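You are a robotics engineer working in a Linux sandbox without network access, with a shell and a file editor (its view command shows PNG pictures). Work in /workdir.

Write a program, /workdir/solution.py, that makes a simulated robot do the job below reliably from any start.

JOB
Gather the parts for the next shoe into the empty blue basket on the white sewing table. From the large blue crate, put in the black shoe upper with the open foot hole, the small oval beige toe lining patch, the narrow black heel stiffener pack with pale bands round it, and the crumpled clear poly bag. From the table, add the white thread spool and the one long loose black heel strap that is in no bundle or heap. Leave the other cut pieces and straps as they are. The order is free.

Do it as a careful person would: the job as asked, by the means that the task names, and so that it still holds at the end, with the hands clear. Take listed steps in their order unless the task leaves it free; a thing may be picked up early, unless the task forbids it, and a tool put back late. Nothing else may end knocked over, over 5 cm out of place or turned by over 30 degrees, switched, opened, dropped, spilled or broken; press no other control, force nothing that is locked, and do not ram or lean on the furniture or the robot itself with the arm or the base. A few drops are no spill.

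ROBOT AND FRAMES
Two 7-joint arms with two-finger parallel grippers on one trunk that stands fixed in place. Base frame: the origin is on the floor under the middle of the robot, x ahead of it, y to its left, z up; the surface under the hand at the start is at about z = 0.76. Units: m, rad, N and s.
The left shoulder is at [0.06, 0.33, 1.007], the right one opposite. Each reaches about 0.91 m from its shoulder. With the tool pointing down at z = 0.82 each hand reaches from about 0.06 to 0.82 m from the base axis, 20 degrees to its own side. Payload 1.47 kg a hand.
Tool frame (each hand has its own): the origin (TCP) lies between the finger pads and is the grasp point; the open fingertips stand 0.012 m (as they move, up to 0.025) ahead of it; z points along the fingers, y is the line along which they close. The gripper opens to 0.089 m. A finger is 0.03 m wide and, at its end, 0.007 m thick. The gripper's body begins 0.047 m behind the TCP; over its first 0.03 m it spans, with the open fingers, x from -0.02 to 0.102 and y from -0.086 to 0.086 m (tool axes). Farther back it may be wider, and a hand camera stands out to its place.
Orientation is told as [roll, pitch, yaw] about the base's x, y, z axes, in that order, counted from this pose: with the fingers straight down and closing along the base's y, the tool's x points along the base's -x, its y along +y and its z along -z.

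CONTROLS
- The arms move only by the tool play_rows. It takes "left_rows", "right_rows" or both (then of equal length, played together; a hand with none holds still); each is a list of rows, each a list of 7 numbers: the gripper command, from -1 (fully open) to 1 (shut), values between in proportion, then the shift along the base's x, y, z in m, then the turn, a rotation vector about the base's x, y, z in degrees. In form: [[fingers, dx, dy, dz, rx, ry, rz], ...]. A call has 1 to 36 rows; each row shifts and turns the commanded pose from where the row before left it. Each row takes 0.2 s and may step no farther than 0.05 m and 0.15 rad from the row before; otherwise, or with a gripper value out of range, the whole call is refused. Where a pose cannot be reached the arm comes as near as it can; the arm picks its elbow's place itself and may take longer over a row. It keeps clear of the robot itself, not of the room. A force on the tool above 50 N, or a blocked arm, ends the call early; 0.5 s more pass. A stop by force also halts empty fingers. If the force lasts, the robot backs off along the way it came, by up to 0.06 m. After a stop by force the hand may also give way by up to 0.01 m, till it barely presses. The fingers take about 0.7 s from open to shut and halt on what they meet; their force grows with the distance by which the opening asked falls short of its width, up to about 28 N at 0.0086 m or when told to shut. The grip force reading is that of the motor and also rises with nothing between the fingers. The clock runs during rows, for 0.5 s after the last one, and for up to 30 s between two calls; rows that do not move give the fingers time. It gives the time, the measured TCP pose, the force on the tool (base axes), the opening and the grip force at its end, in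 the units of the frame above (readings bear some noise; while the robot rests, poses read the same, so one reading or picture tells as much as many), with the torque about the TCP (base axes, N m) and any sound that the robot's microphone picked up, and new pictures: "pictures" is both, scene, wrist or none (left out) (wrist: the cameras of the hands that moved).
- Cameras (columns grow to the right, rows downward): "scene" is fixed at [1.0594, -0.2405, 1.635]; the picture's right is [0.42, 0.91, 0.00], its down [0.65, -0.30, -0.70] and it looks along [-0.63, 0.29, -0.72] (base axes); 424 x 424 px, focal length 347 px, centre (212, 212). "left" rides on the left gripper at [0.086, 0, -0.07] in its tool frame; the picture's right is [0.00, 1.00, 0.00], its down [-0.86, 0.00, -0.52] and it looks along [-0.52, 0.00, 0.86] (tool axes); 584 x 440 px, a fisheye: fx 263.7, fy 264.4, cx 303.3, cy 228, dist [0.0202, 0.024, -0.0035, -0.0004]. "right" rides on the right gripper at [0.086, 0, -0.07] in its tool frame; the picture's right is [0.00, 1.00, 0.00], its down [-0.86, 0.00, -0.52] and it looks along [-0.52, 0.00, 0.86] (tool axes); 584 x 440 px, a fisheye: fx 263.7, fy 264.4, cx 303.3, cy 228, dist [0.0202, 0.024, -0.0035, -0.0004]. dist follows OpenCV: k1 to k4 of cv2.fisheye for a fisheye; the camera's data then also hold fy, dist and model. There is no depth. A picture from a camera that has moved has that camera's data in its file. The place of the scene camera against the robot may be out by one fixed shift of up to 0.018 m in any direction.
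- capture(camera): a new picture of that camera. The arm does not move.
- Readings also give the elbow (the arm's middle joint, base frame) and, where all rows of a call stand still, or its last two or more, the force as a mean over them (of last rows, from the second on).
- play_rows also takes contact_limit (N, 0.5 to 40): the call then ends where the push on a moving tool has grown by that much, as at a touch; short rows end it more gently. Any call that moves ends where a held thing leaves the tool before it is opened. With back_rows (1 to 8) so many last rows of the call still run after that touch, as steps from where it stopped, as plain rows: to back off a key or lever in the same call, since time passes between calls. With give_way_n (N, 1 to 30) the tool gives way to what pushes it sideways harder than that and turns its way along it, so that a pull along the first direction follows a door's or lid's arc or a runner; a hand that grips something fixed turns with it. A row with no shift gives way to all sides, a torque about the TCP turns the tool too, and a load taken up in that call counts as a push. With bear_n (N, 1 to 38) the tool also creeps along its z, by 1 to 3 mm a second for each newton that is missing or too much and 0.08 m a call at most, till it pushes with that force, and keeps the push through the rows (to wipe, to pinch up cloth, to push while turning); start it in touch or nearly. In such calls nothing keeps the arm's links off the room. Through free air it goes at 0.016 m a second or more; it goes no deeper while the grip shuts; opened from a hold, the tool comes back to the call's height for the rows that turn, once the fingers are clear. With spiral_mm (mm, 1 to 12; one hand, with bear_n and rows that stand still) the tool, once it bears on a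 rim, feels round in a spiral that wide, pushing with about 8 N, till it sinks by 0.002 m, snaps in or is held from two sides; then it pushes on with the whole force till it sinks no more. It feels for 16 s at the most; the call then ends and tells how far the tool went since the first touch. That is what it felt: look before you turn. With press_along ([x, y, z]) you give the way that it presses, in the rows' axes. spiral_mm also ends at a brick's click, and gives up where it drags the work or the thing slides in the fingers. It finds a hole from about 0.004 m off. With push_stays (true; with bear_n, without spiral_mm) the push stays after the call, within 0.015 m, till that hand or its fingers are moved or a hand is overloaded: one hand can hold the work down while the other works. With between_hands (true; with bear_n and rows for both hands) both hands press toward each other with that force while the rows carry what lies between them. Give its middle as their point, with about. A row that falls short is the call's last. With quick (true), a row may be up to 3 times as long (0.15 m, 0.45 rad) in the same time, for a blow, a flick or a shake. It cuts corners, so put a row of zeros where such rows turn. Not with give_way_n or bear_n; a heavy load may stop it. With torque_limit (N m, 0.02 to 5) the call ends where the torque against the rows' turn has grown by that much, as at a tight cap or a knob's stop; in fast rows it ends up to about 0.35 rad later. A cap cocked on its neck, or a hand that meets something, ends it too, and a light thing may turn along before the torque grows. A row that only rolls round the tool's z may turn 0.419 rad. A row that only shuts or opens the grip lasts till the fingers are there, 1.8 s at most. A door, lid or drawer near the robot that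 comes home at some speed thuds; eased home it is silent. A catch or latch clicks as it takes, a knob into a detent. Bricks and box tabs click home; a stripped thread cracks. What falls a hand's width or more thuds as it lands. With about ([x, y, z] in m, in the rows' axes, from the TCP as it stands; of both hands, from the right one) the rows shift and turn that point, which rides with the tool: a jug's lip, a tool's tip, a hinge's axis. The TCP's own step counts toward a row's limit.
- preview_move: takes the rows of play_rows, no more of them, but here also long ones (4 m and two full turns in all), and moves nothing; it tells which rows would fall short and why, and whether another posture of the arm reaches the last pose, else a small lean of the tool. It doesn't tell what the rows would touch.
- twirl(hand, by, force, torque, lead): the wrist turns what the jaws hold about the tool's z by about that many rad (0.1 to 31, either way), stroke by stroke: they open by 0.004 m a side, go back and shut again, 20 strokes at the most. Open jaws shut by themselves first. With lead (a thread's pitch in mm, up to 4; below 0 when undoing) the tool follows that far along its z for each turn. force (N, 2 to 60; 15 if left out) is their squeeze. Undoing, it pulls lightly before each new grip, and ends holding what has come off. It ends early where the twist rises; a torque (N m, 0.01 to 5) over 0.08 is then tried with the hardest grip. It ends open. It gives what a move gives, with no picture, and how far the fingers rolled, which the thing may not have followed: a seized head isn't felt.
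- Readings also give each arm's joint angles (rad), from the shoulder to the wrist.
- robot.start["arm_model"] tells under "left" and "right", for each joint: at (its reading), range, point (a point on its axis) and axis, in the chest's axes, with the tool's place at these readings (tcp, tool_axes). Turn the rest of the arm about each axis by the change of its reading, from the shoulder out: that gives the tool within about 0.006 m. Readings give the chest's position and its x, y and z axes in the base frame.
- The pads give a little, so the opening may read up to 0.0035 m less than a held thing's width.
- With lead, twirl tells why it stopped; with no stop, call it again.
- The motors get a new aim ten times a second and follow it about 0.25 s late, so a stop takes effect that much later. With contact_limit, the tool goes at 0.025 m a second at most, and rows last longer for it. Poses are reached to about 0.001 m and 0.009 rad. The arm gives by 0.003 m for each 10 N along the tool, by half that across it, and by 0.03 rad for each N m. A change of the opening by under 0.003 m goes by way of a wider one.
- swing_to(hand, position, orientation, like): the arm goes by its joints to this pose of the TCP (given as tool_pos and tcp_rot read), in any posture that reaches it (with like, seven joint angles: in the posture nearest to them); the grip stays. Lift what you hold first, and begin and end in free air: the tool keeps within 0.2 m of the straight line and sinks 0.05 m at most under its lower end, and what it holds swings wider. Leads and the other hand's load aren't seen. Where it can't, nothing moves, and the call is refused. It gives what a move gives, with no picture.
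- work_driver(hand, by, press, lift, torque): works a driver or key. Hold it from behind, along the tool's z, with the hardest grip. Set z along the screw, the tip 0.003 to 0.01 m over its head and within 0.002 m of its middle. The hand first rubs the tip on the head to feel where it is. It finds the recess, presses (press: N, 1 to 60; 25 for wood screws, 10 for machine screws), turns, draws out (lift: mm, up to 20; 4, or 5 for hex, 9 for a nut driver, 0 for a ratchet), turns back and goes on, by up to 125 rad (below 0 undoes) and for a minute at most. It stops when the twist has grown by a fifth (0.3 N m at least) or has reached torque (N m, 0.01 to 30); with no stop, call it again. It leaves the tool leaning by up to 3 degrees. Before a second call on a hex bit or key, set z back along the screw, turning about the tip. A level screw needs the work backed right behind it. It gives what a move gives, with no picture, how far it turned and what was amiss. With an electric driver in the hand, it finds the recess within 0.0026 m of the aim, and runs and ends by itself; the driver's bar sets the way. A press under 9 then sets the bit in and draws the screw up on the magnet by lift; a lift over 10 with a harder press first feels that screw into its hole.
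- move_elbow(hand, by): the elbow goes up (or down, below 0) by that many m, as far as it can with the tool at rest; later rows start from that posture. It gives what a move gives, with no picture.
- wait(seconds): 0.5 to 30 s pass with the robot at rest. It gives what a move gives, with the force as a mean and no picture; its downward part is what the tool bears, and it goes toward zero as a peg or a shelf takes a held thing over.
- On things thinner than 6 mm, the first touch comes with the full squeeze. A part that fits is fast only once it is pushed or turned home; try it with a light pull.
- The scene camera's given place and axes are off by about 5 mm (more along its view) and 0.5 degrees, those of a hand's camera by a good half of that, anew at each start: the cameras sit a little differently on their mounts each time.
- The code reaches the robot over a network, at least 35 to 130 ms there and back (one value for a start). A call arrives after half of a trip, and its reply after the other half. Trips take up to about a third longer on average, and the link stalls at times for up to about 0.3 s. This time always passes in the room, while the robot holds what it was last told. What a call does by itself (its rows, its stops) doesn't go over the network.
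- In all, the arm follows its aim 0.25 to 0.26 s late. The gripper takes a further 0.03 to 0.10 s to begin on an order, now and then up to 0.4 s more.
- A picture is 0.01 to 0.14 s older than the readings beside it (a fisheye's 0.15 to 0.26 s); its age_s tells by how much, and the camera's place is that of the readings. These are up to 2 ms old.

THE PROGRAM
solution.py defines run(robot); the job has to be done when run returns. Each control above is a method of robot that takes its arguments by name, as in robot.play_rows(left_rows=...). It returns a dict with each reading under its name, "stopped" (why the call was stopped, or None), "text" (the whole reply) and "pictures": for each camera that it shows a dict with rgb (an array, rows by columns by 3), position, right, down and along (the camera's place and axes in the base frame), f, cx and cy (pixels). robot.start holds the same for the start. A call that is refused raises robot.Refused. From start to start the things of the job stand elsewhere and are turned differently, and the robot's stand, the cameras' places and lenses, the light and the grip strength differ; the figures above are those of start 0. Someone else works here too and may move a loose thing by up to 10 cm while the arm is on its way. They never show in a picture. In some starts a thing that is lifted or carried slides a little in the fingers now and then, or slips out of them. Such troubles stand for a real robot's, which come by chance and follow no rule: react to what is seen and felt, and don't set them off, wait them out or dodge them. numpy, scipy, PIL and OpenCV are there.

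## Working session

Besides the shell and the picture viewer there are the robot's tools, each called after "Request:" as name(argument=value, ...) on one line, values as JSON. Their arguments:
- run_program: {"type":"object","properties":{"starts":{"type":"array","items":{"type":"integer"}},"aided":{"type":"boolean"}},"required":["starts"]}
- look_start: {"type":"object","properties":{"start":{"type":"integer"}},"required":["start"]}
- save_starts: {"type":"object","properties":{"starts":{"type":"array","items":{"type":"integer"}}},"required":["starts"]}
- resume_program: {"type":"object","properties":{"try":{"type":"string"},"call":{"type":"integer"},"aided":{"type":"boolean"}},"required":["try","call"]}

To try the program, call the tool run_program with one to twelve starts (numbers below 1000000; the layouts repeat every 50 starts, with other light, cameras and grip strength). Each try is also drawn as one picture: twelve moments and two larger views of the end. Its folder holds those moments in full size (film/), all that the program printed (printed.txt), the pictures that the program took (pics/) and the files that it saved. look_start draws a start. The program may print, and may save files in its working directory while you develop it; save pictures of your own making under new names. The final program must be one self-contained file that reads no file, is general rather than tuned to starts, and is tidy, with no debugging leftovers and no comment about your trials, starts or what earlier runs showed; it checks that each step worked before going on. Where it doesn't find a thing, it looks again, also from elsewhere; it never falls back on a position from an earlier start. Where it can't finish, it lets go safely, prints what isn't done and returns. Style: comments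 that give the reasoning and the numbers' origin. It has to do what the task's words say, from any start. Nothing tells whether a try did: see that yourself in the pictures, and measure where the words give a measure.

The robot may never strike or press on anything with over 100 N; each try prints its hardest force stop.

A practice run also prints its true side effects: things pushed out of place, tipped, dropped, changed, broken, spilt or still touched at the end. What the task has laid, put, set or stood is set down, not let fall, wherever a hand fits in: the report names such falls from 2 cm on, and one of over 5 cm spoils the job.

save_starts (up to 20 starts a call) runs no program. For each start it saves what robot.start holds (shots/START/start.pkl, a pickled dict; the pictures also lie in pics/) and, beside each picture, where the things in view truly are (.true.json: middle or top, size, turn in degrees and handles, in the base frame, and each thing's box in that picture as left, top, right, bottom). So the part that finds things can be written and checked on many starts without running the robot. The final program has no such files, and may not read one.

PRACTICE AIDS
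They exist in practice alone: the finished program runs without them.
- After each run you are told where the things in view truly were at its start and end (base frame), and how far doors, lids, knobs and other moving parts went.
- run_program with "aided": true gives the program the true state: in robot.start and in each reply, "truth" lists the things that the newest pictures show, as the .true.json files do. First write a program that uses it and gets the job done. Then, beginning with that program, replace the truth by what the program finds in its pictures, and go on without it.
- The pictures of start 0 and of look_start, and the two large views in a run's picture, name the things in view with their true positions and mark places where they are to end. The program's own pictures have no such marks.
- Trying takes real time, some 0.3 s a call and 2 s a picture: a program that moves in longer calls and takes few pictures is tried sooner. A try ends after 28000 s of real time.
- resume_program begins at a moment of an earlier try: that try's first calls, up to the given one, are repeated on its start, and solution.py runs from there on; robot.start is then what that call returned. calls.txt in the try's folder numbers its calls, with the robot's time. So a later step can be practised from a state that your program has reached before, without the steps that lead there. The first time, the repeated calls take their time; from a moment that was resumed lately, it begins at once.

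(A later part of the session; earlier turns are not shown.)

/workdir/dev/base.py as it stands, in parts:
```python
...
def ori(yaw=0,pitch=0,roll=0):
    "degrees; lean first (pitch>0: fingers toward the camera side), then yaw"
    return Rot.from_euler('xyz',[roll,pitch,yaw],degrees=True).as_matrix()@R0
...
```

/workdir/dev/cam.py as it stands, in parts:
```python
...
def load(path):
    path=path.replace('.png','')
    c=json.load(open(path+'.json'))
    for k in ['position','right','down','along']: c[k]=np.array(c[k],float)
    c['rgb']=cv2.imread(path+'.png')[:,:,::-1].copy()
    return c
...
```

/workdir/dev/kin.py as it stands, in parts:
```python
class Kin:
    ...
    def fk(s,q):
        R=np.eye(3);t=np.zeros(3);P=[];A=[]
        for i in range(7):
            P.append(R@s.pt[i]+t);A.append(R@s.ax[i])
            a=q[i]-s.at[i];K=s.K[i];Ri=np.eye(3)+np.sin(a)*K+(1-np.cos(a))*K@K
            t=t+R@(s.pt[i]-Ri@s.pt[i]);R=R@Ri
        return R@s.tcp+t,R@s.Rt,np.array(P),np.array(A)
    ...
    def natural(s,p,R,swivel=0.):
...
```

```bash
cd /workdir; ls; ls dev viz runs; cat dev/base.py dev/kin.py dev/cam.py dev/mont.py; ls runs/007_start52 runs/007_start52/pics
```

```text
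dev
pics
runs
shots
solution.py
start0
viz
dev:
base.py
cam.py
kin.py
mont.py
t1.py
t2.py
t3.py
t4.py
t5.py
t6.py
t7.py

runs:
003_start0
004_start0
005_start0
006_start0
007_start104
007_start113
007_start122
007_start155
007_start158
007_start162
007_start52
007_start53
007_start60
007_start65
007_start71
007_start78

viz:
a.png
b.png
lay.png
m_left.png
m_scene.png
s0.png
z72.png
z75.png
z78.png
import numpy as np, pickle, cv2
from scipy.spatial.transform import Rotation as Rot
R0=np.diag([-1.,1,-1])
def ori(yaw=0,pitch=0,roll=0):
    "degrees; lean first (pitch>0: fingers toward the camera side), then yaw"
    return Rot.from_euler('xyz',[roll,pitch,yaw],degrees=True).as_matrix()@R0
class Arm:
    def __init__(s,robot,hand):
        s.r=robot;s.h=hand;s.last=robot.start;s.g=-1.;s.log=[];s.cp=s.p;s.cR=s.R
    @property
    def p(s): return np.array(s.last[s.h+'_tool_pos'],float)
    @property
    def R(s): return Rot.from_euler('xyz',s.last[s.h+'_tcp_rot']).as_matrix()@R0
    def rows(s,p,R,step=0.04,turn=0.14,g=None):
        d=np.array(p)-s.cp; w=Rot.from_matrix(R@s.cR.T).as_rotvec()
        n=max(1,int(np.ceil(max(np.linalg.norm(d)/step,np.linalg.norm(w)/turn))))
        return [[s.g if g is None else g,*(d/n),*np.degrees(w/n)]]*n
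    def play(s,rows,**k):
        rows=[[float(v) for v in r] for r in rows]
        for i in range(0,len(rows),36):
            s.last=s.r.play_rows(**{s.h+'_rows':rows[i:i+36]},**k)
            for r in rows[i:i+36]: s.cp=s.cp+r[1:4]; s.cR=Rot.from_rotvec(np.radians(r[4:])).as_matrix()@s.cR
            if s.last['stopped'] or 'out of reach' in s.last['text'] or 'bear_n' in k:
                if 'contact_limit' not in k: print('STOP',s.last['stopped'],[l for l in s.last['text'].split('\n') if 'reach' in l])
                s.cp=s.p;s.cR=s.R;break
        return s.last
    def go(s,p,R=None,step=0.04,**k):
        R=s.cR if R is None else R
        o=s.play(s.rows(p,R,step),**k)
        print('go',np.round(p,3),'->',s.p,s.last[s.h+'_tcp_rot'],'F',s.last[s.h+'_force'],'gap',s.last[s.h+'_finger_gap'],s.last[s.h+'_grip_force'],'q',s.last[s.h+'_joint angles'])
        return o
    def grip(s,gap,n=1,**k):
        s.g=float(np.clip(1-2*gap/0.089,-1,1))
        o=s.play([[s.g,0,0,0,0,0,0]]*n,**k)
        print('grip',gap,'->',s.last[s.h+'_finger_gap'],s.last[s.h+'_grip_force'],'F',s.last[s.h+'_force'],s.p)
        return o
    def snap(s,cam=None):
        s.r.play_rows(**{s.h+'_rows':[[s.g,0,0,0,0,0,0]]})
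        o=s.r.capture(camera=cam or s.h)
        return o
    def swing(s,p,R,swivel=0.):
        if not hasattr(s,'K'): s.K=Kin(s.r.start,s.h)
        q,e=s.K.natural(p,R,swivel)
        o=s.last=s.r.swing_to(hand=s.h,position=[float(v) for v in p],orientation=[float(v) for v in Rot.from_matrix(R@R0.T).as_euler('xyz')],like=[float(v) for v in q])
        s.cp=np.array(p,float);s.cR=R
        print('swing',np.round(p,3),q.round(2),'%.3f'%e,'->',s.p,s.last[s.h+'_tcp_rot'],'q',s.last[s.h+'_joint angles'],o['stopped'],o['time'])
        return o
    def touch(s,d,limit=3,step=0.005,**k):
        d=np.array(d,float);n=int(np.ceil(np.linalg.norm(d)/step))
        o=s.play([[s.g,*(d/n),0,0,0]]*n,contact_limit=limit,**k)
        print('touch',s.p,'F',o[s.h+'_force'],'T',o[s.h+'_torque'],bool(o['stopped']),o['time'])
        return o
def show(o,names=None):
    for t in o.get('truth',[]):
        if names is None or any(n in t['name'] for n in names): print('    ',{k:v for k,v in t.items() if k!='box'})
class Kin:
    def __init__(s,start,hand):
        m=start['arm_model'][hand]; o=np.array(start['chest position'])
        s.at=np.array(m['at']);s.lo,s.hi=np.array(m['range']).T
        s.pt=np.array(m['point'])+o;s.ax=np.array(m['axis']);s.ax/=np.linalg.norm(s.ax,axis=1)[:,None]
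        s.tcp=np.array(m['tcp'])+o;s.Rt=np.array(m['tool_axes']).T
        s.K=[np.cross(np.eye(3),a) for a in s.ax]
        s.sg=-1 if hand=='left' else 1
    def fk(s,q):
        R=np.eye(3);t=np.zeros(3);P=[];A=[]
        for i in range(7):
            P.append(R@s.pt[i]+t);A.append(R@s.ax[i])
            a=q[i]-s.at[i];K=s.K[i];Ri=np.eye(3)+np.sin(a)*K+(1-np.cos(a))*K@K
            t=t+R@(s.pt[i]-Ri@s.pt[i]);R=R@Ri
        return R@s.tcp+t,R@s.Rt,np.array(P),np.array(A)
    def ik(s,p,R,q0,pref=None,it=60):
        q=np.array(q0,float)
        for k in range(it):
            t,Rq,P,A=s.fk(q)
            e=np.r_[p-t,0.3*Rot.from_matrix(R@Rq.T).as_rotvec()]
            J=np.vstack([np.cross(A,t-P).T,0.3*A.T])
            Ji=J.T@np.linalg.inv(J@J.T+1e-4*np.eye(6))
            dq=Ji@e
            if pref is not None and k<it-15:
                g=np.zeros(7);g[2]=0.3*(pref-q[2]);g[4]=-0.05*q[4]
                dq+=g-Ji@(J@g)
            q=np.clip(q+dq*min(1,0.3/(np.abs(dq).max()+1e-9)),s.lo,s.hi)
        return q,np.linalg.norm(e)
    def natural(s,p,R,swivel=0.):
        az=np.arctan2(p[1]-s.pt[0][1],p[0]-s.pt[0][0])
        best=None
        for q7 in (-2.2,0,2.2):
            q,e=s.ik(np.array(p),R,[s.sg*az,0.3,swivel,1.9,0,1.0,q7],swivel)
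            m=min((q-s.lo).min(),(s.hi-q).min())
            sc=e*100-min(m,0.3)
            if best is None or sc<best[0]: best=(sc,q,e)
        return best[1],best[2]
import numpy as np,cv2,json
def load(path):
    path=path.replace('.png','')
    c=json.load(open(path+'.json'))
    for k in ['position','right','down','along']: c[k]=np.array(c[k],float)
    c['rgb']=cv2.imread(path+'.png')[:,:,::-1].copy()
    return c
def project(c,P):
    d=np.asarray(P,float)-c['position']
    x,y,z=d@c['right'],d@c['down'],d@c['along']
    if 'dist' in c:
        r=np.hypot(x,y)+1e-12;t=np.arctan2(r,z);k=c['dist']
        td=t*(1+k[0]*t**2+k[1]*t**4+k[2]*t**6+k[3]*t**8)
        return np.stack([c['cx']+c['f']*td*x/r,c['cy']+c['fy']*td*y/r],-1)
    return np.stack([c['cx']+c['f']*x/z,c['cy']+c['f']*y/z],-1)
def ray(c,uv):
    uv=np.asarray(uv,float)
    a=(uv[...,0]-c['cx'])/c['f'];b=(uv[...,1]-c['cy'])/c.get('fy',c['f'])
    if 'dist' in c:
        td=np.hypot(a,b)+1e-12;t=td.copy();k=c['dist']
        for _ in range(12): t=td/(1+k[0]*t**2+k[1]*t**4+k[2]*t**6+k[3]*t**8)
        s=np.sin(t)/td; a,b,z=a*s,b*s,np.cos(t)
    else: z=np.ones_like(a)
    d=a[...,None]*c['right']+b[...,None]*c['down']+z[...,None]*c['along']
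    return d/np.linalg.norm(d,axis=-1,keepdims=True)
def onplane(c,uv,z):
    d=ray(c,uv); return c['position']+d*((z-c['position'][2])/d[...,2])[...,None]
def tri(obs):
    A=np.zeros((3,3));b=np.zeros(3)
    for c,uv in obs:
        d=ray(c,uv);M=np.eye(3)-np.outer(d,d);A+=M;b+=M@c['position']
    P=np.linalg.solve(A,b)
    return P,[float(np.linalg.norm(project(c,P)-uv).round(1)) for c,uv in obs]
def ortho(c,z,x0,x1,y0,y1,res=0.001):
    X,Y=np.meshgrid(np.arange(x0,x1,res),np.arange(y0,y1,res),indexing='ij')
    uv=project(c,np.stack([X,Y,np.full_like(X,z)],-1)).astype(np.float32)
    return cv2.remap(c['rgb'],uv[...,0],uv[...,1],cv2.INTER_CUBIC)
def grid(im,x0,y0,res,step=0.05):
    im=im.copy()
    for x in np.arange(np.ceil(x0/step)*step,x0+im.shape[0]*res,step):
        r=int(round((x-x0)/res)); im[r:r+1,::4]=(0,255,0); cv2.putText(im,'%.2f'%x,(0,r-2),0,0.4,(255,255,0))
    for y in np.arange(np.ceil(y0/step)*step,y0+im.shape[1]*res,step):
        r=int(round((y-y0)/res)); im[::4,r:r+1]=(0,255,0); cv2.putText(im,'%.2f'%y,(r+2,10),0,0.4,(255,255,0))
    return im
def gam(im,g=0.7): return (255*(im/255.)**g).astype(np.uint8)
def save(f,im): cv2.imwrite(f,np.ascontiguousarray(im[:,:,::-1]))
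import sys,cv2,numpy as np,glob
# usage: mont.py out cols scale gamma files...
out,cols,sc,gm=sys.argv[1],int(sys.argv[2]),float(sys.argv[3]),float(sys.argv[4])
ims=[]
for f in sys.argv[5:]:
    im=cv2.imread(f); im=(255*(im/255.)**gm).astype(np.uint8)
    im=cv2.resize(im,None,fx=sc,fy=sc,interpolation=cv2.INTER_CUBIC if sc>1 else cv2.INTER_AREA)
    cv2.putText(im,'/'.join(f.split('/')[-3:]).replace('/pics','').replace('.png',''),(3,14),0,0.5,(0,255,255),1); ims.append(im)
H=max(i.shape[0] for i in ims);W=max(i.shape[1] for i in ims)
ims=[np.pad(i,((0,H-i.shape[0]),(0,W-i.shape[1]),(0,0))) for i in ims]
while len(ims)%cols: ims.append(np.zeros_like(ims[0]))
cv2.imwrite(out,np.vstack([np.hstack(ims[r:r+cols]) for r in range(0,len(ims),cols)]))
runs/007_start52:
calls.txt
film
film.png
pics
printed.txt
solution.py
truth.json

runs/007_start52/pics:
000_left.json
000_left.png
000_right.json
000_right.png
000_scene.json
000_scene.png
005_left.json
005_left.png
009_left.json
009_left.png
012_left.json
012_left.png
016_left.json
016_left.png
021_left.json
021_left.png
023_right.json
023_right.png
026_left.json
026_left.png
```

```bash
cd /workdir; cat runs/007_start52/truth.json | head -c 5000; echo; cat shots/0/pics/000_scene.true.json | head -c 4000; echo; tail -n 60 solution.py
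```

```text
{"shoe upper": {"name": "shoe upper", "centre": [0.536, 0.403, 0.674], "corners": [[0.585, 0.518, 0.66], [0.55, 0.527, 0.66], [0.49, 0.323, 0.66], [0.535, 0.311, 0.66]], "top_z": 0.691}, "blue basket": {"name": "blue basket", "centre": [0.359, -0.079, 0.813], "size": [0.36, 0.28, 0.107], "yaw": 7.0, "tilt": 0, "foot_top_z": [0.76, 0.867]}, "toe lining patch": {"name": "toe lining patch", "centre": [0.648, 0.194, 0.719], "corners": [[0.698, 0.167, 0.719], [0.69, 0.223, 0.719], [0.601, 0.219, 0.719], [0.602, 0.166, 0.719]], "top_z": 0.719}, "black heel stiffener pack": {"name": "black heel stiffener pack", "centre": [0.679, 0.197, 0.689], "size": [0.066, 0.19, 0.06], "yaw": -90.0, "tilt": 0, "foot_top_z": [0.659, 0.719]}, "empty poly bag": {"name": "empty poly bag", "centre": [0.78, 0.28, 0.676], "corners": [[0.85, 0.231, 0.659], [0.838, 0.345, 0.673], [0.708, 0.321, 0.685], [0.713, 0.23, 0.663]], "top_z": 0.712}, "white thread spool": {"name": "white thread spool", "centre": [0.698, -0.021, 0.786], "size": [0.041, 0.041, 0.052], "yaw": -148.0, "tilt": 0, "foot_top_z": [0.76, 0.812]}, "long loose heel strap": {"name": "long loose heel strap", "centre": [0.616, -0.054, 0.761], "corners": [[0.696, -0.052, 0.761], [0.696, -0.042, 0.761], [0.536, -0.056, 0.761], [0.538, -0.073, 0.761]], "top_z": 0.761}}
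{"time_s": 0.0, "things": [{"name": "shoe upper", "centre": [0.536, 0.453, 0.674], "corners": [[0.585, 0.568, 0.66], [0.55, 0.577, 0.66], [0.49, 0.373, 0.66], [0.535, 0.361, 0.66]], "top_z": 0.691, "box": [299, 237, 363, 263]}, {"name": "blue basket", "centre": [0.405, -0.254, 0.813], "size": [0.36, 0.28, 0.107], "yaw": -9.0, "tilt": 0, "foot_top_z": [0.76, 0.867], "box": [52, 205, 167, 327]}, {"name": "toe lining patch", "centre": [0.648, 0.244, 0.719], "corners": [[0.698, 0.217, 0.719], [0.69, 0.273, 0.719], [0.601, 0.269, 0.719], [0.602, 0.216, 0.719]], "top_z": 0.719, "box": [283, 273, 315, 305]}, {"name": "black heel stiffener pack", "centre": [0.679, 0.247, 0.689], "size": [0.066, 0.19, 0.06], "yaw": -90.0, "tilt": 0, "foot_top_z": [0.659, 0.719], "box": [278, 269, 334, 335]}, {"name": "empty poly bag", "centre": [0.78, 0.33, 0.676], "corners": [[0.85, 0.281, 0.659], [0.838, 0.395, 0.673], [0.708, 0.371, 0.685], [0.713, 0.28, 0.663]], "top_z": 0.712, "box": [325, 294, 365, 352]}, {"name": "white thread spool", "centre": [0.516, 0.049, 0.786], "size": [0.041, 0.041, 0.052], "yaw": -105.0, "tilt": 0, "foot_top_z": [0.76, 0.812], "box": [216, 257, 229, 275]}, {"name": "long loose heel strap", "centre": [0.616, -0.004, 0.761], "corners": [[0.696, -0.002, 0.761], [0.696, 0.008, 0.761], [0.536, -0.006, 0.761], [0.538, -0.023, 0.761]], "top_z": 0.761, "box": [204, 281, 238, 328]}, {"name": "eye guard", "centre": [0.673, -0.363, 0.988], "handles": [[0.673, -0.362, 0.972]], "moves": "turns", "axis": [0.0, 1.0, 0.0], "pivot": [0.673, -0.36, 1.004], "now": 0.0, "shut_open": [0.0, 80.0]}]}
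        if names is None or any(n in t['name'] for n in names): print('    ',{k:v for k,v in t.items() if k!='box'})
class Kin:
    def __init__(s,start,hand):
        m=start['arm_model'][hand]; o=np.array(start['chest position'])
        s.at=np.array(m['at']);s.lo,s.hi=np.array(m['range']).T
        s.pt=np.array(m['point'])+o;s.ax=np.array(m['axis']);s.ax/=np.linalg.norm(s.ax,axis=1)[:,None]
        s.tcp=np.array(m['tcp'])+o;s.Rt=np.array(m['tool_axes']).T
        s.K=[np.cross(np.eye(3),a) for a in s.ax]
        s.sg=-1 if hand=='left' else 1
    def fk(s,q):
        R=np.eye(3);t=np.zeros(3);P=[];A=[]
        for i in range(7):
            P.append(R@s.pt[i]+t);A.append(R@s.ax[i])
            a=q[i]-s.at[i];K=s.K[i];Ri=np.eye(3)+np.sin(a)*K+(1-np.cos(a))*K@K
            t=t+R@(s.pt[i]-Ri@s.pt[i]);R=R@Ri
        return R@s.tcp+t,R@s.Rt,np.array(P),np.array(A)
    def ik(s,p,R,q0,pref=None,it=60):
        q=np.array(q0,float)
        for k in range(it):
            t,Rq,P,A=s.fk(q)
            e=np.r_[p-t,0.3*Rot.from_matrix(R@Rq.T).as_rotvec()]
            J=np.vstack([np.cross(A,t-P).T,0.3*A.T])
            Ji=J.T@np.linalg.inv(J@J.T+1e-4*np.eye(6))
            dq=Ji@e
            if pref is not None and k<it-15:
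                g=np.zeros(7);g[2]=0.3*(pref-q[2]);g[4]=-0.05*q[4]
                dq+=g-Ji@(J@g)
            q=np.clip(q+dq*min(1,0.3/(np.abs(dq).max()+1e-9)),s.lo,s.hi)
        return q,np.linalg.norm(e)
    def natural(s,p,R,swivel=0.):
        az=np.arctan2(p[1]-s.pt[0][1],p[0]-s.pt[0][0])
        best=None
        for q7 in (-2.2,0,2.2):
            q,e=s.ik(np.array(p),R,[s.sg*az,0.3,swivel,1.9,0,1.0,q7],swivel)
            m=min((q-s.lo).min(),(s.hi-q).min())
            sc=e*100-min(m,0.3)
            if best is None or sc<best[0]: best=(sc,q,e)
        return best[1],best[2]
import time,json
def aim(cam_pos,target):
    "tool pose whose camera sits at cam_pos and looks at target, upright"
    d=np.array(target)-cam_pos; yaw=np.degrees(np.arctan2(d[1],d[0])); off=np.degrees(np.arctan2(np.hypot(d[0],d[1]),-d[2]))
    R=ori(yaw,23-off); return np.array(cam_pos)-R@[0.086,0,-0.07],R
def run(robot):
    t0=time.time()
    L=Arm(robot,'left');Rr=Arm(robot,'right')
    T={t['name']:t for t in robot.start['truth']}
    json.dump(T,open('truth.json','w'))
    b=np.array(T['blue basket']['centre']); off=np.r_[np.array(T['black heel stiffener pack']['centre'][:2])-[0.679,0.247],0]
    Rr.swing(*aim(np.array([0.30,min(-0.40,b[1]-0.33),1.25]),b))
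    L.swing((0.58,0.40,1.02),ori(20,10)); L.snap()
    L.go(np.array((0.68,0.33,0.82))+off,ori(15,-20)); L.snap()
    L.go(np.array((0.57,0.46,0.80))+off,ori(74,0)); L.snap()
    L.go(np.array((0.66,0.25,0.82))+off,ori(180,0)); L.snap()
    L.go((0.62,0.15,1.0),ori(180,0))
    L.go((0.62,0.03,1.0),ori(180,0)); L.snap()
    Rr.snap()
    s=np.array(T['white thread spool']['centre']); r=np.hypot(s[0]-0.06,s[1]-0.33)
    L.go((s[0],s[1],0.89),ori(170,max(0,(r-0.69)*250))); L.snap()
    print('wall',time.time()-t0)
```

```bash
cd /workdir; python3 dev/mont.py viz/a.png 3 1 0.8 runs/007_start52/pics/0{00_scene,00_left,00_right,05_left,09_left,12_left,16_left,21_left,23_right}.png; python3 dev/mont.py viz/b.png 4 0.8 0.8 runs/007_start*/pics/005_left.png
```

```text
(no output)
```

View /workdir/viz/a.png

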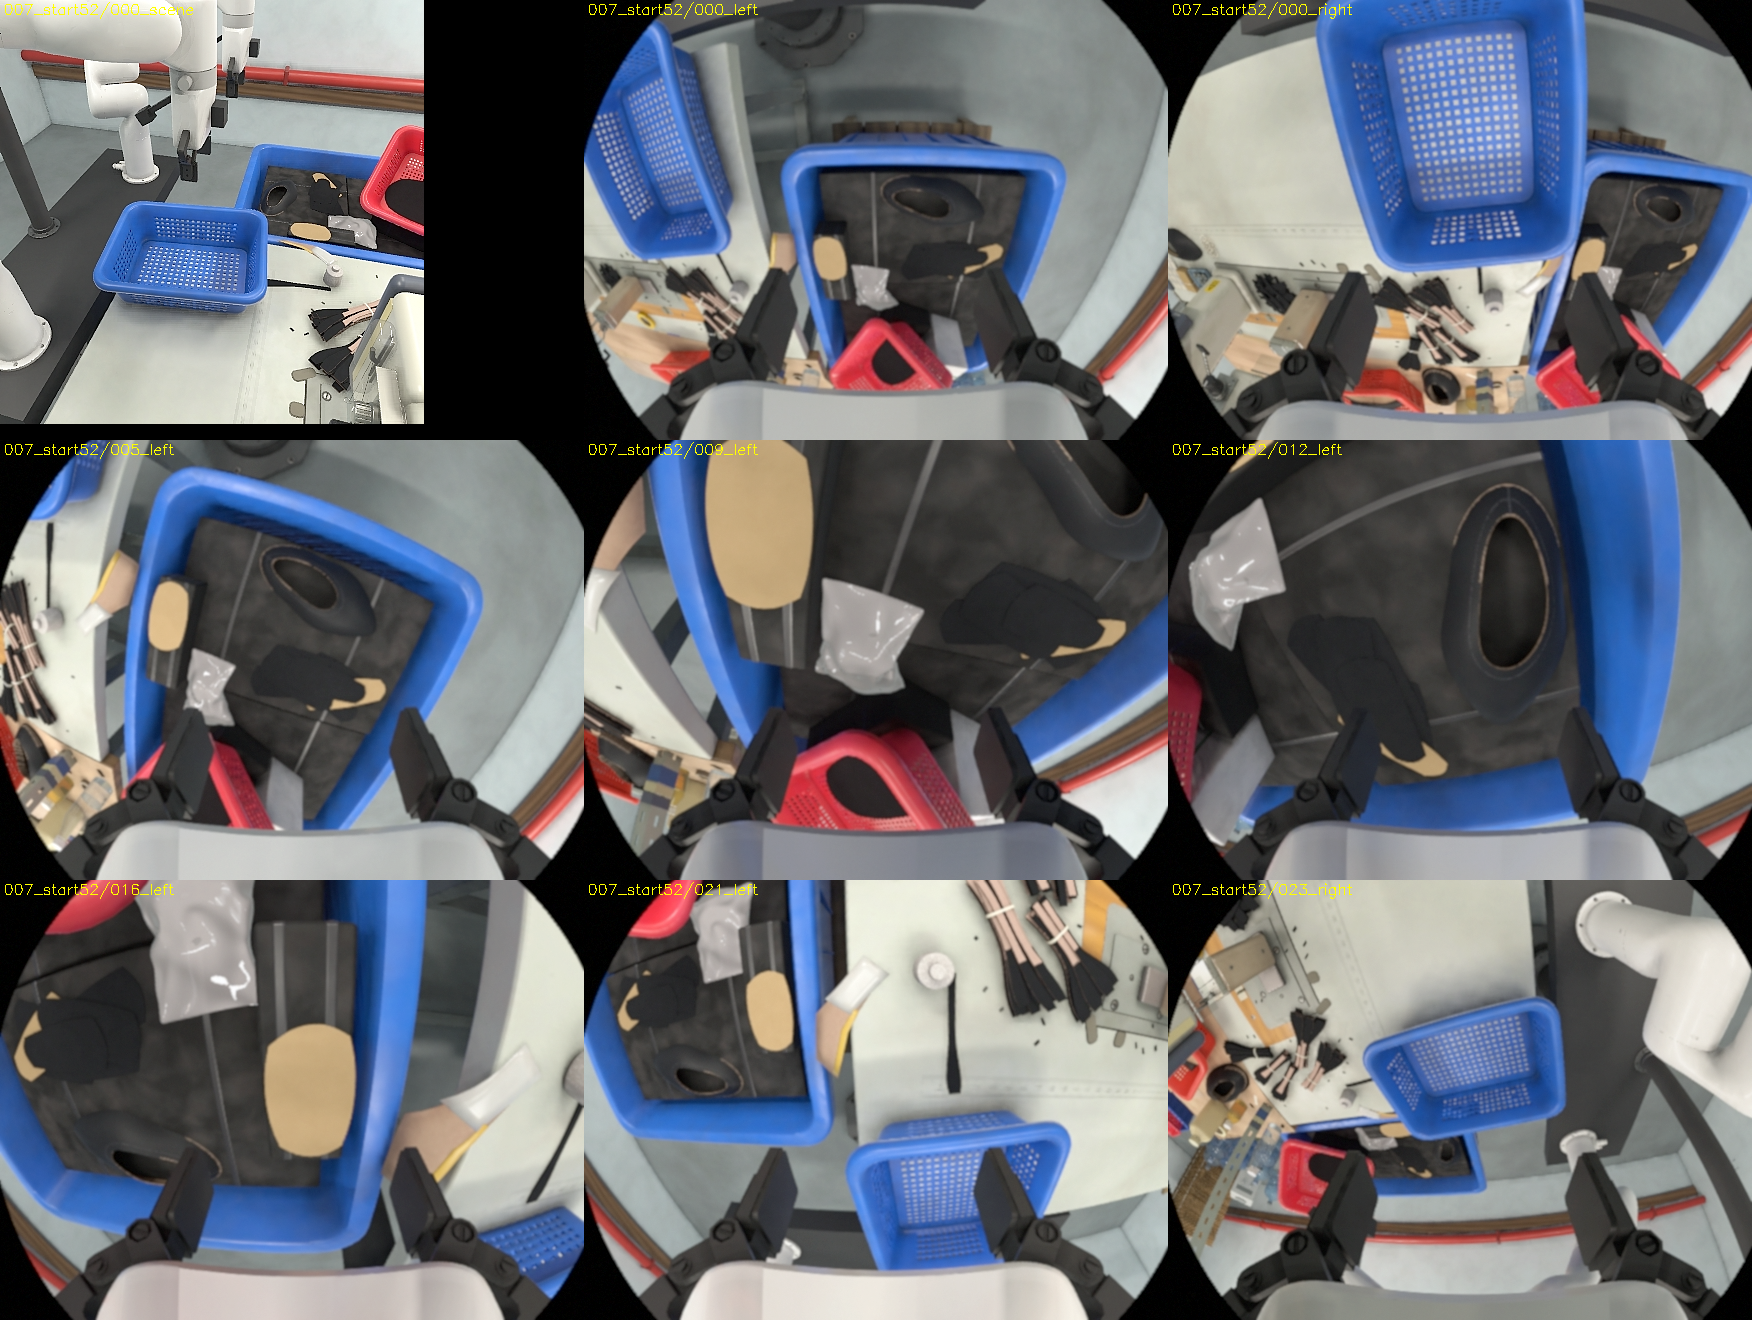

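View /workdir/viz/b.png

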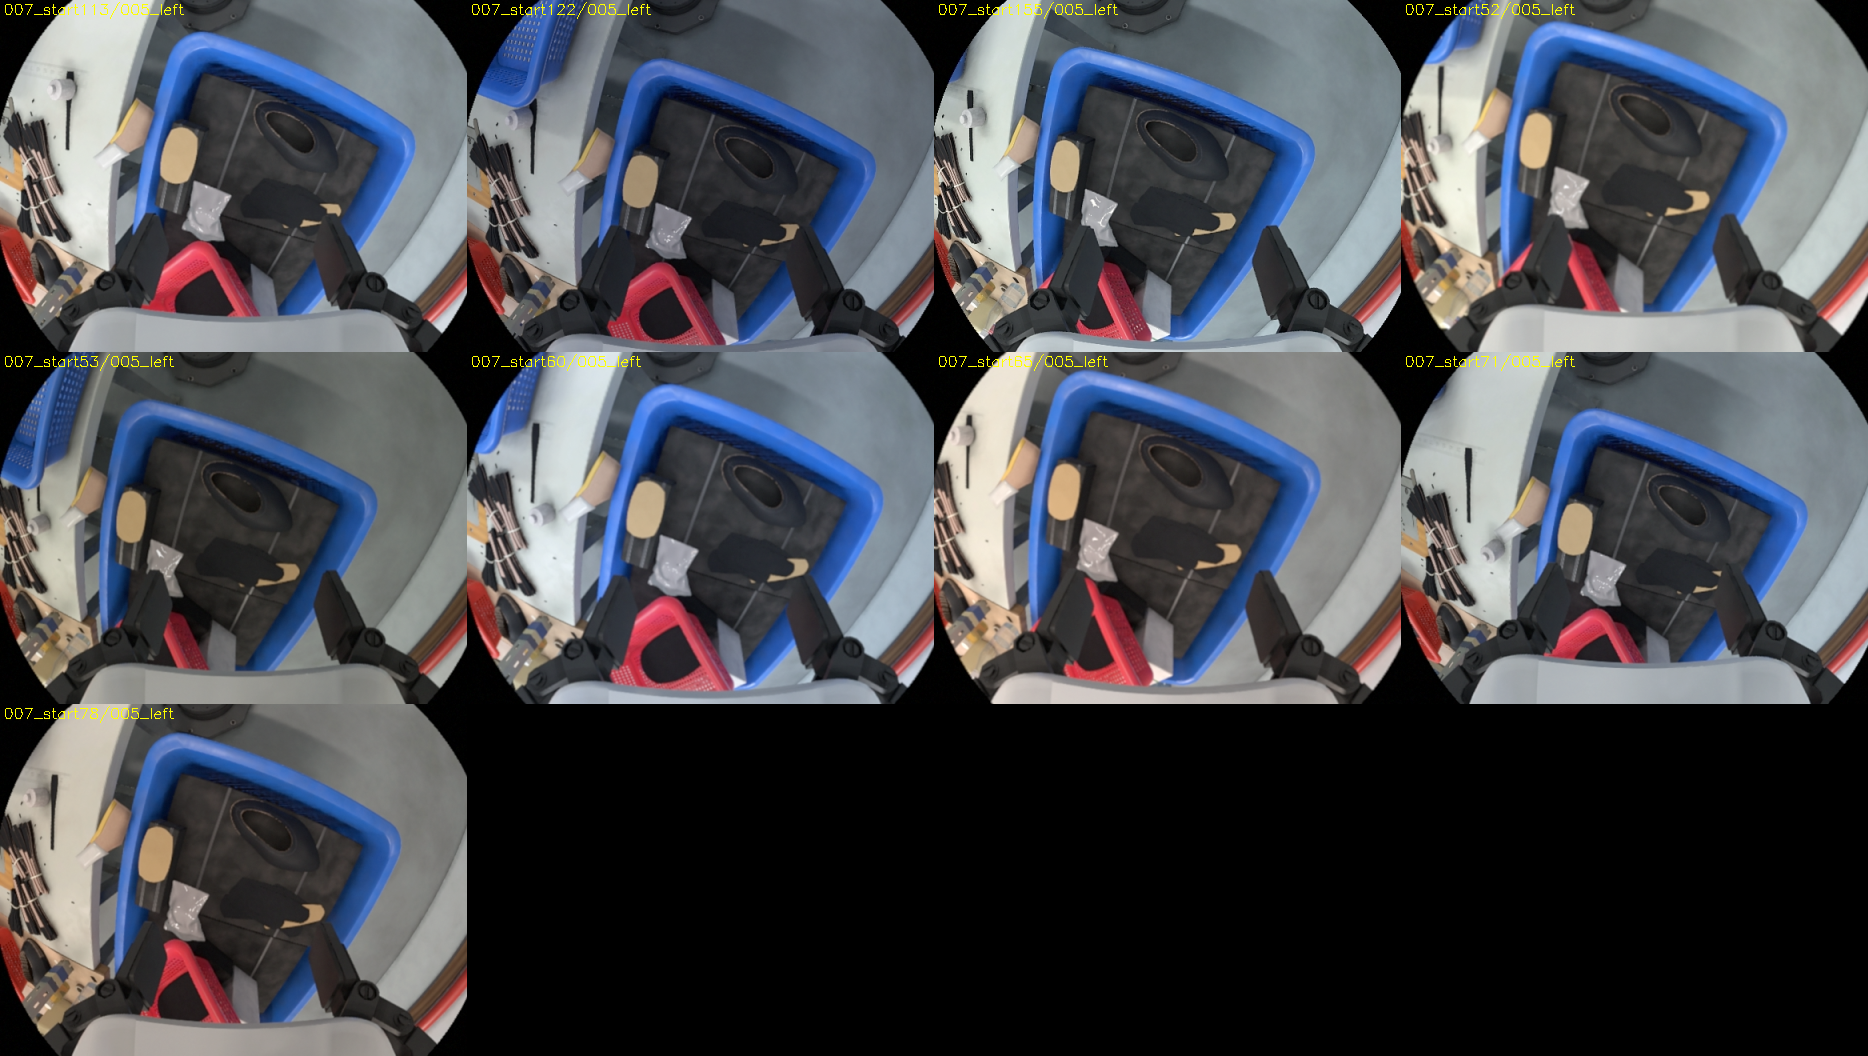

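```bash
cd /workdir; for s in 104 158 162; do ls runs/007_start$s/pics | grep png | tr '\n' ' '; echo; done; cat runs/007_start104/calls.txt | cut -c1-160; cat runs/007_start104/printed.txt | cut -c1-250; ls runs/007_start104/film; cat runs/007_start52/pics/005_left.json
```

```text
000_left.png 000_right.png 000_scene.png 006_left.png 010_left.png 013_left.png 017_left.png 022_left.png 024_right.png 027_left.png 
000_left.png 000_right.png 000_scene.png 006_left.png 009_left.png 013_left.png 017_left.png 021_left.png 024_right.png 027_left.png 
000_left.png 000_right.png 000_scene.png 006_left.png 009_left.png 013_left.png 016_left.png 022_left.png 024_right.png 027_left.png 
1 5.7 s swing_to
2 12.7 s swing_to
3 13.6 s play_rows
4 13.6 s capture
5 16.3 s play_rows
6 17.9 s play_rows
7 17.9 s capture
8 20.1 s play_rows
9 20.8 s play_rows
10 20.8 s capture
11 24.2 s play_rows
12 24.9 s play_rows
13 25.0 s capture
14 26.9 s play_rows
15 28.9 s play_rows
16 30.4 s play_rows
17 30.4 s capture
18 31.2 s play_rows
19 31.2 s capture
20 32.7 s play_rows
21 33.5 s play_rows
22 33.6 s capture
swing [ 0.336 -0.303  1.209] [-0.11 -0.64 -0.04  1.94  0.28  1.76  1.85] 0.000 -> [ 0.3355 -0.3038  1.2092] [0.0, -0.303, 1.213] q [-0.138, -0.639, -0.026, 1.941, 0.288, 1.768, 1.836] None 5.7
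swing [0.58 0.4  1.02] [-0.15  0.32  0.    1.46  0.03  1.54 -2.95] 0.000 -> [0.5799 0.3998 1.0198] [0.003, 0.176, 0.349] q [-0.182, 0.318, 0.04, 1.457, 0.019, 1.541, -2.936] None 12.7
go [0.73 0.38 0.82] -> [0.7278 0.3808 0.8208] [0.0, -0.347, 0.26] F [0.2, -0.5, 0.2] gap 0.089 0.1 q [-0.056, 0.637, -0.012, 1.705, -0.133, 0.461, -2.838]
go [0.62 0.51 0.8 ] -> [0.6186 0.509  0.8013] [-0.003, -0.005, 1.293] F [0.5, -0.6, 0.1] gap 0.089 0.0 q [-0.164, 0.588, -0.169, 1.735, 0.126, 0.824, -2.238]
go [0.71 0.3  0.82] -> [0.7077 0.2982 0.8206] [0.0, 0.0, -3.138] F [-0.1, 0.2, 0.2] gap 0.089 0.1 q [0.375, 0.826, -0.476, 1.349, 0.394, 1.063, -0.157]
go [0.62 0.15 1.  ] -> [0.6186 0.1494 1.0002] [0.0, 0.0, -3.14] F [0.1, 0.0, -0.6] gap 0.089 0.0 q [0.696, 0.431, -0.501, 1.431, 0.206, 1.332, 0.187]
go [0.62 0.03 1.  ] -> [0.6178 0.0288 1.0002] [0.002, 0.0, -3.142] F [0.3, 0.8, -0.3] gap 0.089 0.1 q [0.775, 0.634, -0.459, 1.117, 0.269, 1.447, 0.361]
go [0.627 0.116 0.89 ] -> [0.625  0.1152 0.8897] [-0.002, -0.002, 2.967] F [0.1, -0.3, 0.0] gap 0.089 0.1 q [0.703, 0.564, -0.433, 1.548, 0.253, 1.089, 0.035]
wall 68.30617928504944
00_0s.png
01_6s.png
02_6s.png
03_13s.png
04_13s.png
05_18s.png
06_18s.png
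07_24s.png
08_24s.png
09_30s.png
10_30s.png
11_34s.png
{"position": [0.5118, 0.3747, 1.1039], "right": [-0.3421, 0.9397, 0.0017], "down": [0.8762, 0.3184, 0.3618], "along": [0.3394, 0.1252, -0.9322], "f": 263.7, "cx": 303.3, "cy": 228.0, "fy": 264.4, "dist": [0.0202, 0.024, -0.0035, -0.0004], "model": "fisheye", "age_s": 0.246}
```

```bash
cd /workdir; cat > dev/truth.py <<'E'
import json,glob,numpy as np
def layout(k):
    T={}
    for cam in ['scene','left','right']:
        for t in json.load(open(f'shots/{k}/pics/000_{cam}.true.json'))['things']: T.setdefault(t['name'],t)
    return T
if __name__=='__main__':
  for k in range(35):
    T=layout(k);b=T['blue basket'];c=np.array(b['centre'][:2]);s=np.array(T['white thread spool']['centre'][:2]) if 'white thread spool' in T else np.zeros(2)
    L=np.array([0.06,0.33]);R=np.array([0.06,-0.33]);o=np.array(T['black heel stiffener pack']['centre'][:2])-[0.679,0.247]
    az=np.degrees(np.arctan2(*(c-L)[::-1]))
    print(k,'off',o.round(2),'basket',c,b['yaw'],'dL %.2f rel %3.0f'%(np.linalg.norm(c-L),(b['yaw']-az+90)%180-90),'spool',s,'dL %.2f dR %.2f'%(np.linalg.norm(s-L),np.linalg.norm(s-R)))
E
python3 dev/truth.py; python3 - <<'E'
import pickle,numpy as np
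exec(open('dev/base.py').read());exec(open('dev/kin.py').read())
st=pickle.load(open('shots/0/start.pkl','rb'))
K=Kin(st,'left')
print(K.lo,K.hi)
q,e=K.natural(np.array([0.66,0.33,0.8]),ori(180))
t,R,P,A=K.fk(q);print(q.round(2));print(P.round(4));print(A.round(2));print(t)
E
```

```text
0 off [0. 0.] basket [ 0.405 -0.254] -9.0 dL 0.68 rel  50 spool [0.516 0.049] dL 0.54 dR 0.59
1 off [ 0.05 -0.05] basket [ 0.382 -0.308] 88.0 dL 0.71 rel -29 spool [0.643 0.   ] dL 0.67 dR 0.67
2 off [ 0.   -0.05] basket [ 0.359 -0.079] 7.0 dL 0.51 rel  61 spool [ 0.698 -0.021] dL 0.73 dR 0.71
3 off [ 0.05 -0.05] basket [ 0.464 -0.059] -3.0 dL 0.56 rel  41 spool [ 0.766 -0.023] dL 0.79 dR 0.77
4 off [0.05 0.05] basket [ 0.43 -0.05] -90.0 dL 0.53 rel -44 spool [0.627 0.116] dL 0.61 dR 0.72
5 off [ 0.05 -0.05] basket [ 0.431 -0.204] 2.0 dL 0.65 rel  57 spool [ 0.635 -0.019] dL 0.67 dR 0.65
6 off [0. 0.] basket [ 0.363 -0.028] 80.0 dL 0.47 rel -50 spool [ 0.588 -0.035] dL 0.64 dR 0.60
7 off [0.   0.05] basket [ 0.41  -0.238] -111.0 dL 0.67 rel -53 spool [0.548 0.078] dL 0.55 dR 0.64
8 off [0.  0.1] basket [0.363 0.086] -12.0 dL 0.39 rel  27 spool [0.693 0.126] dL 0.67 dR 0.78
9 off [ 0.   -0.05] basket [ 0.404 -0.321] 177.0 dL 0.74 rel  59 spool [ 0.576 -0.098] dL 0.67 dR 0.57
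10 off [0.   0.05] basket [ 0.457 -0.132] 91.0 dL 0.61 rel -40 spool [0.702 0.1  ] dL 0.68 dR 0.77
11 off [ 0.   -0.05] basket [ 0.375 -0.235] -87.0 dL 0.65 rel -26 spool [ 0.581 -0.111] dL 0.68 dR 0.57
12 off [0.   0.05] basket [ 0.359 -0.067] -103.0 dL 0.50 rel -50 spool [0.724 0.093] dL 0.71 dR 0.79
13 off [0.   0.05] basket [ 0.374 -0.238] 177.0 dL 0.65 rel  58 spool [0.572 0.043] dL 0.59 dR 0.63
14 off [0.  0.1] basket [ 0.416 -0.1  ] -104.0 dL 0.56 rel -54 spool [0.708 0.14 ] dL 0.68 dR 0.80
15 off [ 0.   -0.05] basket [ 0.382 -0.377] 74.0 dL 0.78 rel -40 spool [ 0.579 -0.052] dL 0.64 dR 0.59
16 off [0. 0.] basket [ 0.331 -0.112] 80.0 dL 0.52 rel -42 spool [ 0.571 -0.013] dL 0.62 dR 0.60
17 off [0. 0.] basket [ 0.363 -0.247] -15.0 dL 0.65 rel  47 spool [0.581 0.034] dL 0.60 dR 0.64
18 off [ 0.   -0.05] basket [ 0.363 -0.358] 74.0 dL 0.75 rel -40 spool [0.58  0.032] dL 0.60 dR 0.63
19 off [ 0.   -0.05] basket [ 0.338 -0.067] -86.0 dL 0.48 rel -31 spool [ 0.592 -0.015] dL 0.63 dR 0.62
20 off [0.   0.05] basket [ 0.347 -0.023] 92.0 dL 0.45 rel -37 spool [0.563 0.039] dL 0.58 dR 0.62
21 off [0.05 0.05] basket [ 0.436 -0.234] -73.0 dL 0.68 rel -17 spool [0.776 0.139] dL 0.74 dR 0.86
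22 off [0.05 0.05] basket [0.401 0.002] -2.0 dL 0.47 rel  42 spool [0.628 0.03 ] dL 0.64 dR 0.67
23 off [0. 0.] basket [ 0.328 -0.139] -97.0 dL 0.54 rel -37 spool [0.576 0.007] dL 0.61 dR 0.62
24 off [0.   0.05] basket [ 0.39  -0.155] -168.0 dL 0.59 rel  68 spool [0.536 0.129] dL 0.52 dR 0.66
25 off [0. 0.] basket [ 0.37 -0.32] 151.0 dL 0.72 rel  36 spool [0.575 0.065] dL 0.58 dR 0.65
26 off [0. 0.] basket [ 0.353 -0.16 ] 177.0 dL 0.57 rel  56 spool [0.594 0.039] dL 0.61 dR 0.65
27 off [ 0.   -0.05] basket [ 0.349 -0.159] -92.0 dL 0.57 rel -33 spool [ 0.705 -0.006] dL 0.73 dR 0.72
28 off [0. 0.] basket [ 0.359 -0.213] -176.0 dL 0.62 rel  65 spool [ 0.588 -0.038] dL 0.64 dR 0.60
29 off [0.  0.1] basket [ 0.421 -0.175] 180.0 dL 0.62 rel  54 spool [0.576 0.107] dL 0.56 dR 0.68
30 off [0. 0.] basket [ 0.335 -0.115] -76.0 dL 0.52 rel -18 spool [0.592 0.063] dL 0.60 dR 0.66
31 off [ 0.   -0.05] basket [ 0.37  -0.276] -6.0 dL 0.68 rel  57 spool [0.713 0.02 ] dL 0.72 dR 0.74
32 off [0.   0.05] basket [ 0.369 -0.148] 53.0 dL 0.57 rel -70 spool [0.711 0.111] dL 0.69 dR 0.79
33 off [0. 0.] basket [ 0.367 -0.269] 123.0 dL 0.67 rel   6 spool [0.563 0.044] dL 0.58 dR 0.63
34 off [0. 0.] basket [ 0.333 -0.232] -97.0 dL 0.62 rel -33 spool [ 0.586 -0.057] dL 0.65 dR 0.59
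[-3.05433 -2.02458 -3.05433 -0.05236 -3.05433 -1.65806 -3.05433] [3.05433 2.05949 3.05433 3.15905 3.05433 3.10669 3.05433]
[ 0.    0.63 -0.    1.66 -0.    0.85  0.  ]
[[0.06   0.3301 1.007 ]
 [0.06   0.3301 1.007 ]
 [0.2323 0.3301 1.244 ]
 [0.2747 0.3301 1.2131]
 [0.584  0.33   1.0468]
 [0.584  0.33   1.0468]
 [0.66   0.33   0.9498]]
[[ 0.    0.   -1.  ]
 [ 0.    1.    0.  ]
 [-0.59  0.   -0.81]
 [ 0.    1.    0.  ]
 [-0.75  0.    0.66]
 [ 0.    1.    0.  ]
 [ 0.   -0.    1.  ]]
[0.66 0.33 0.8 ]
```

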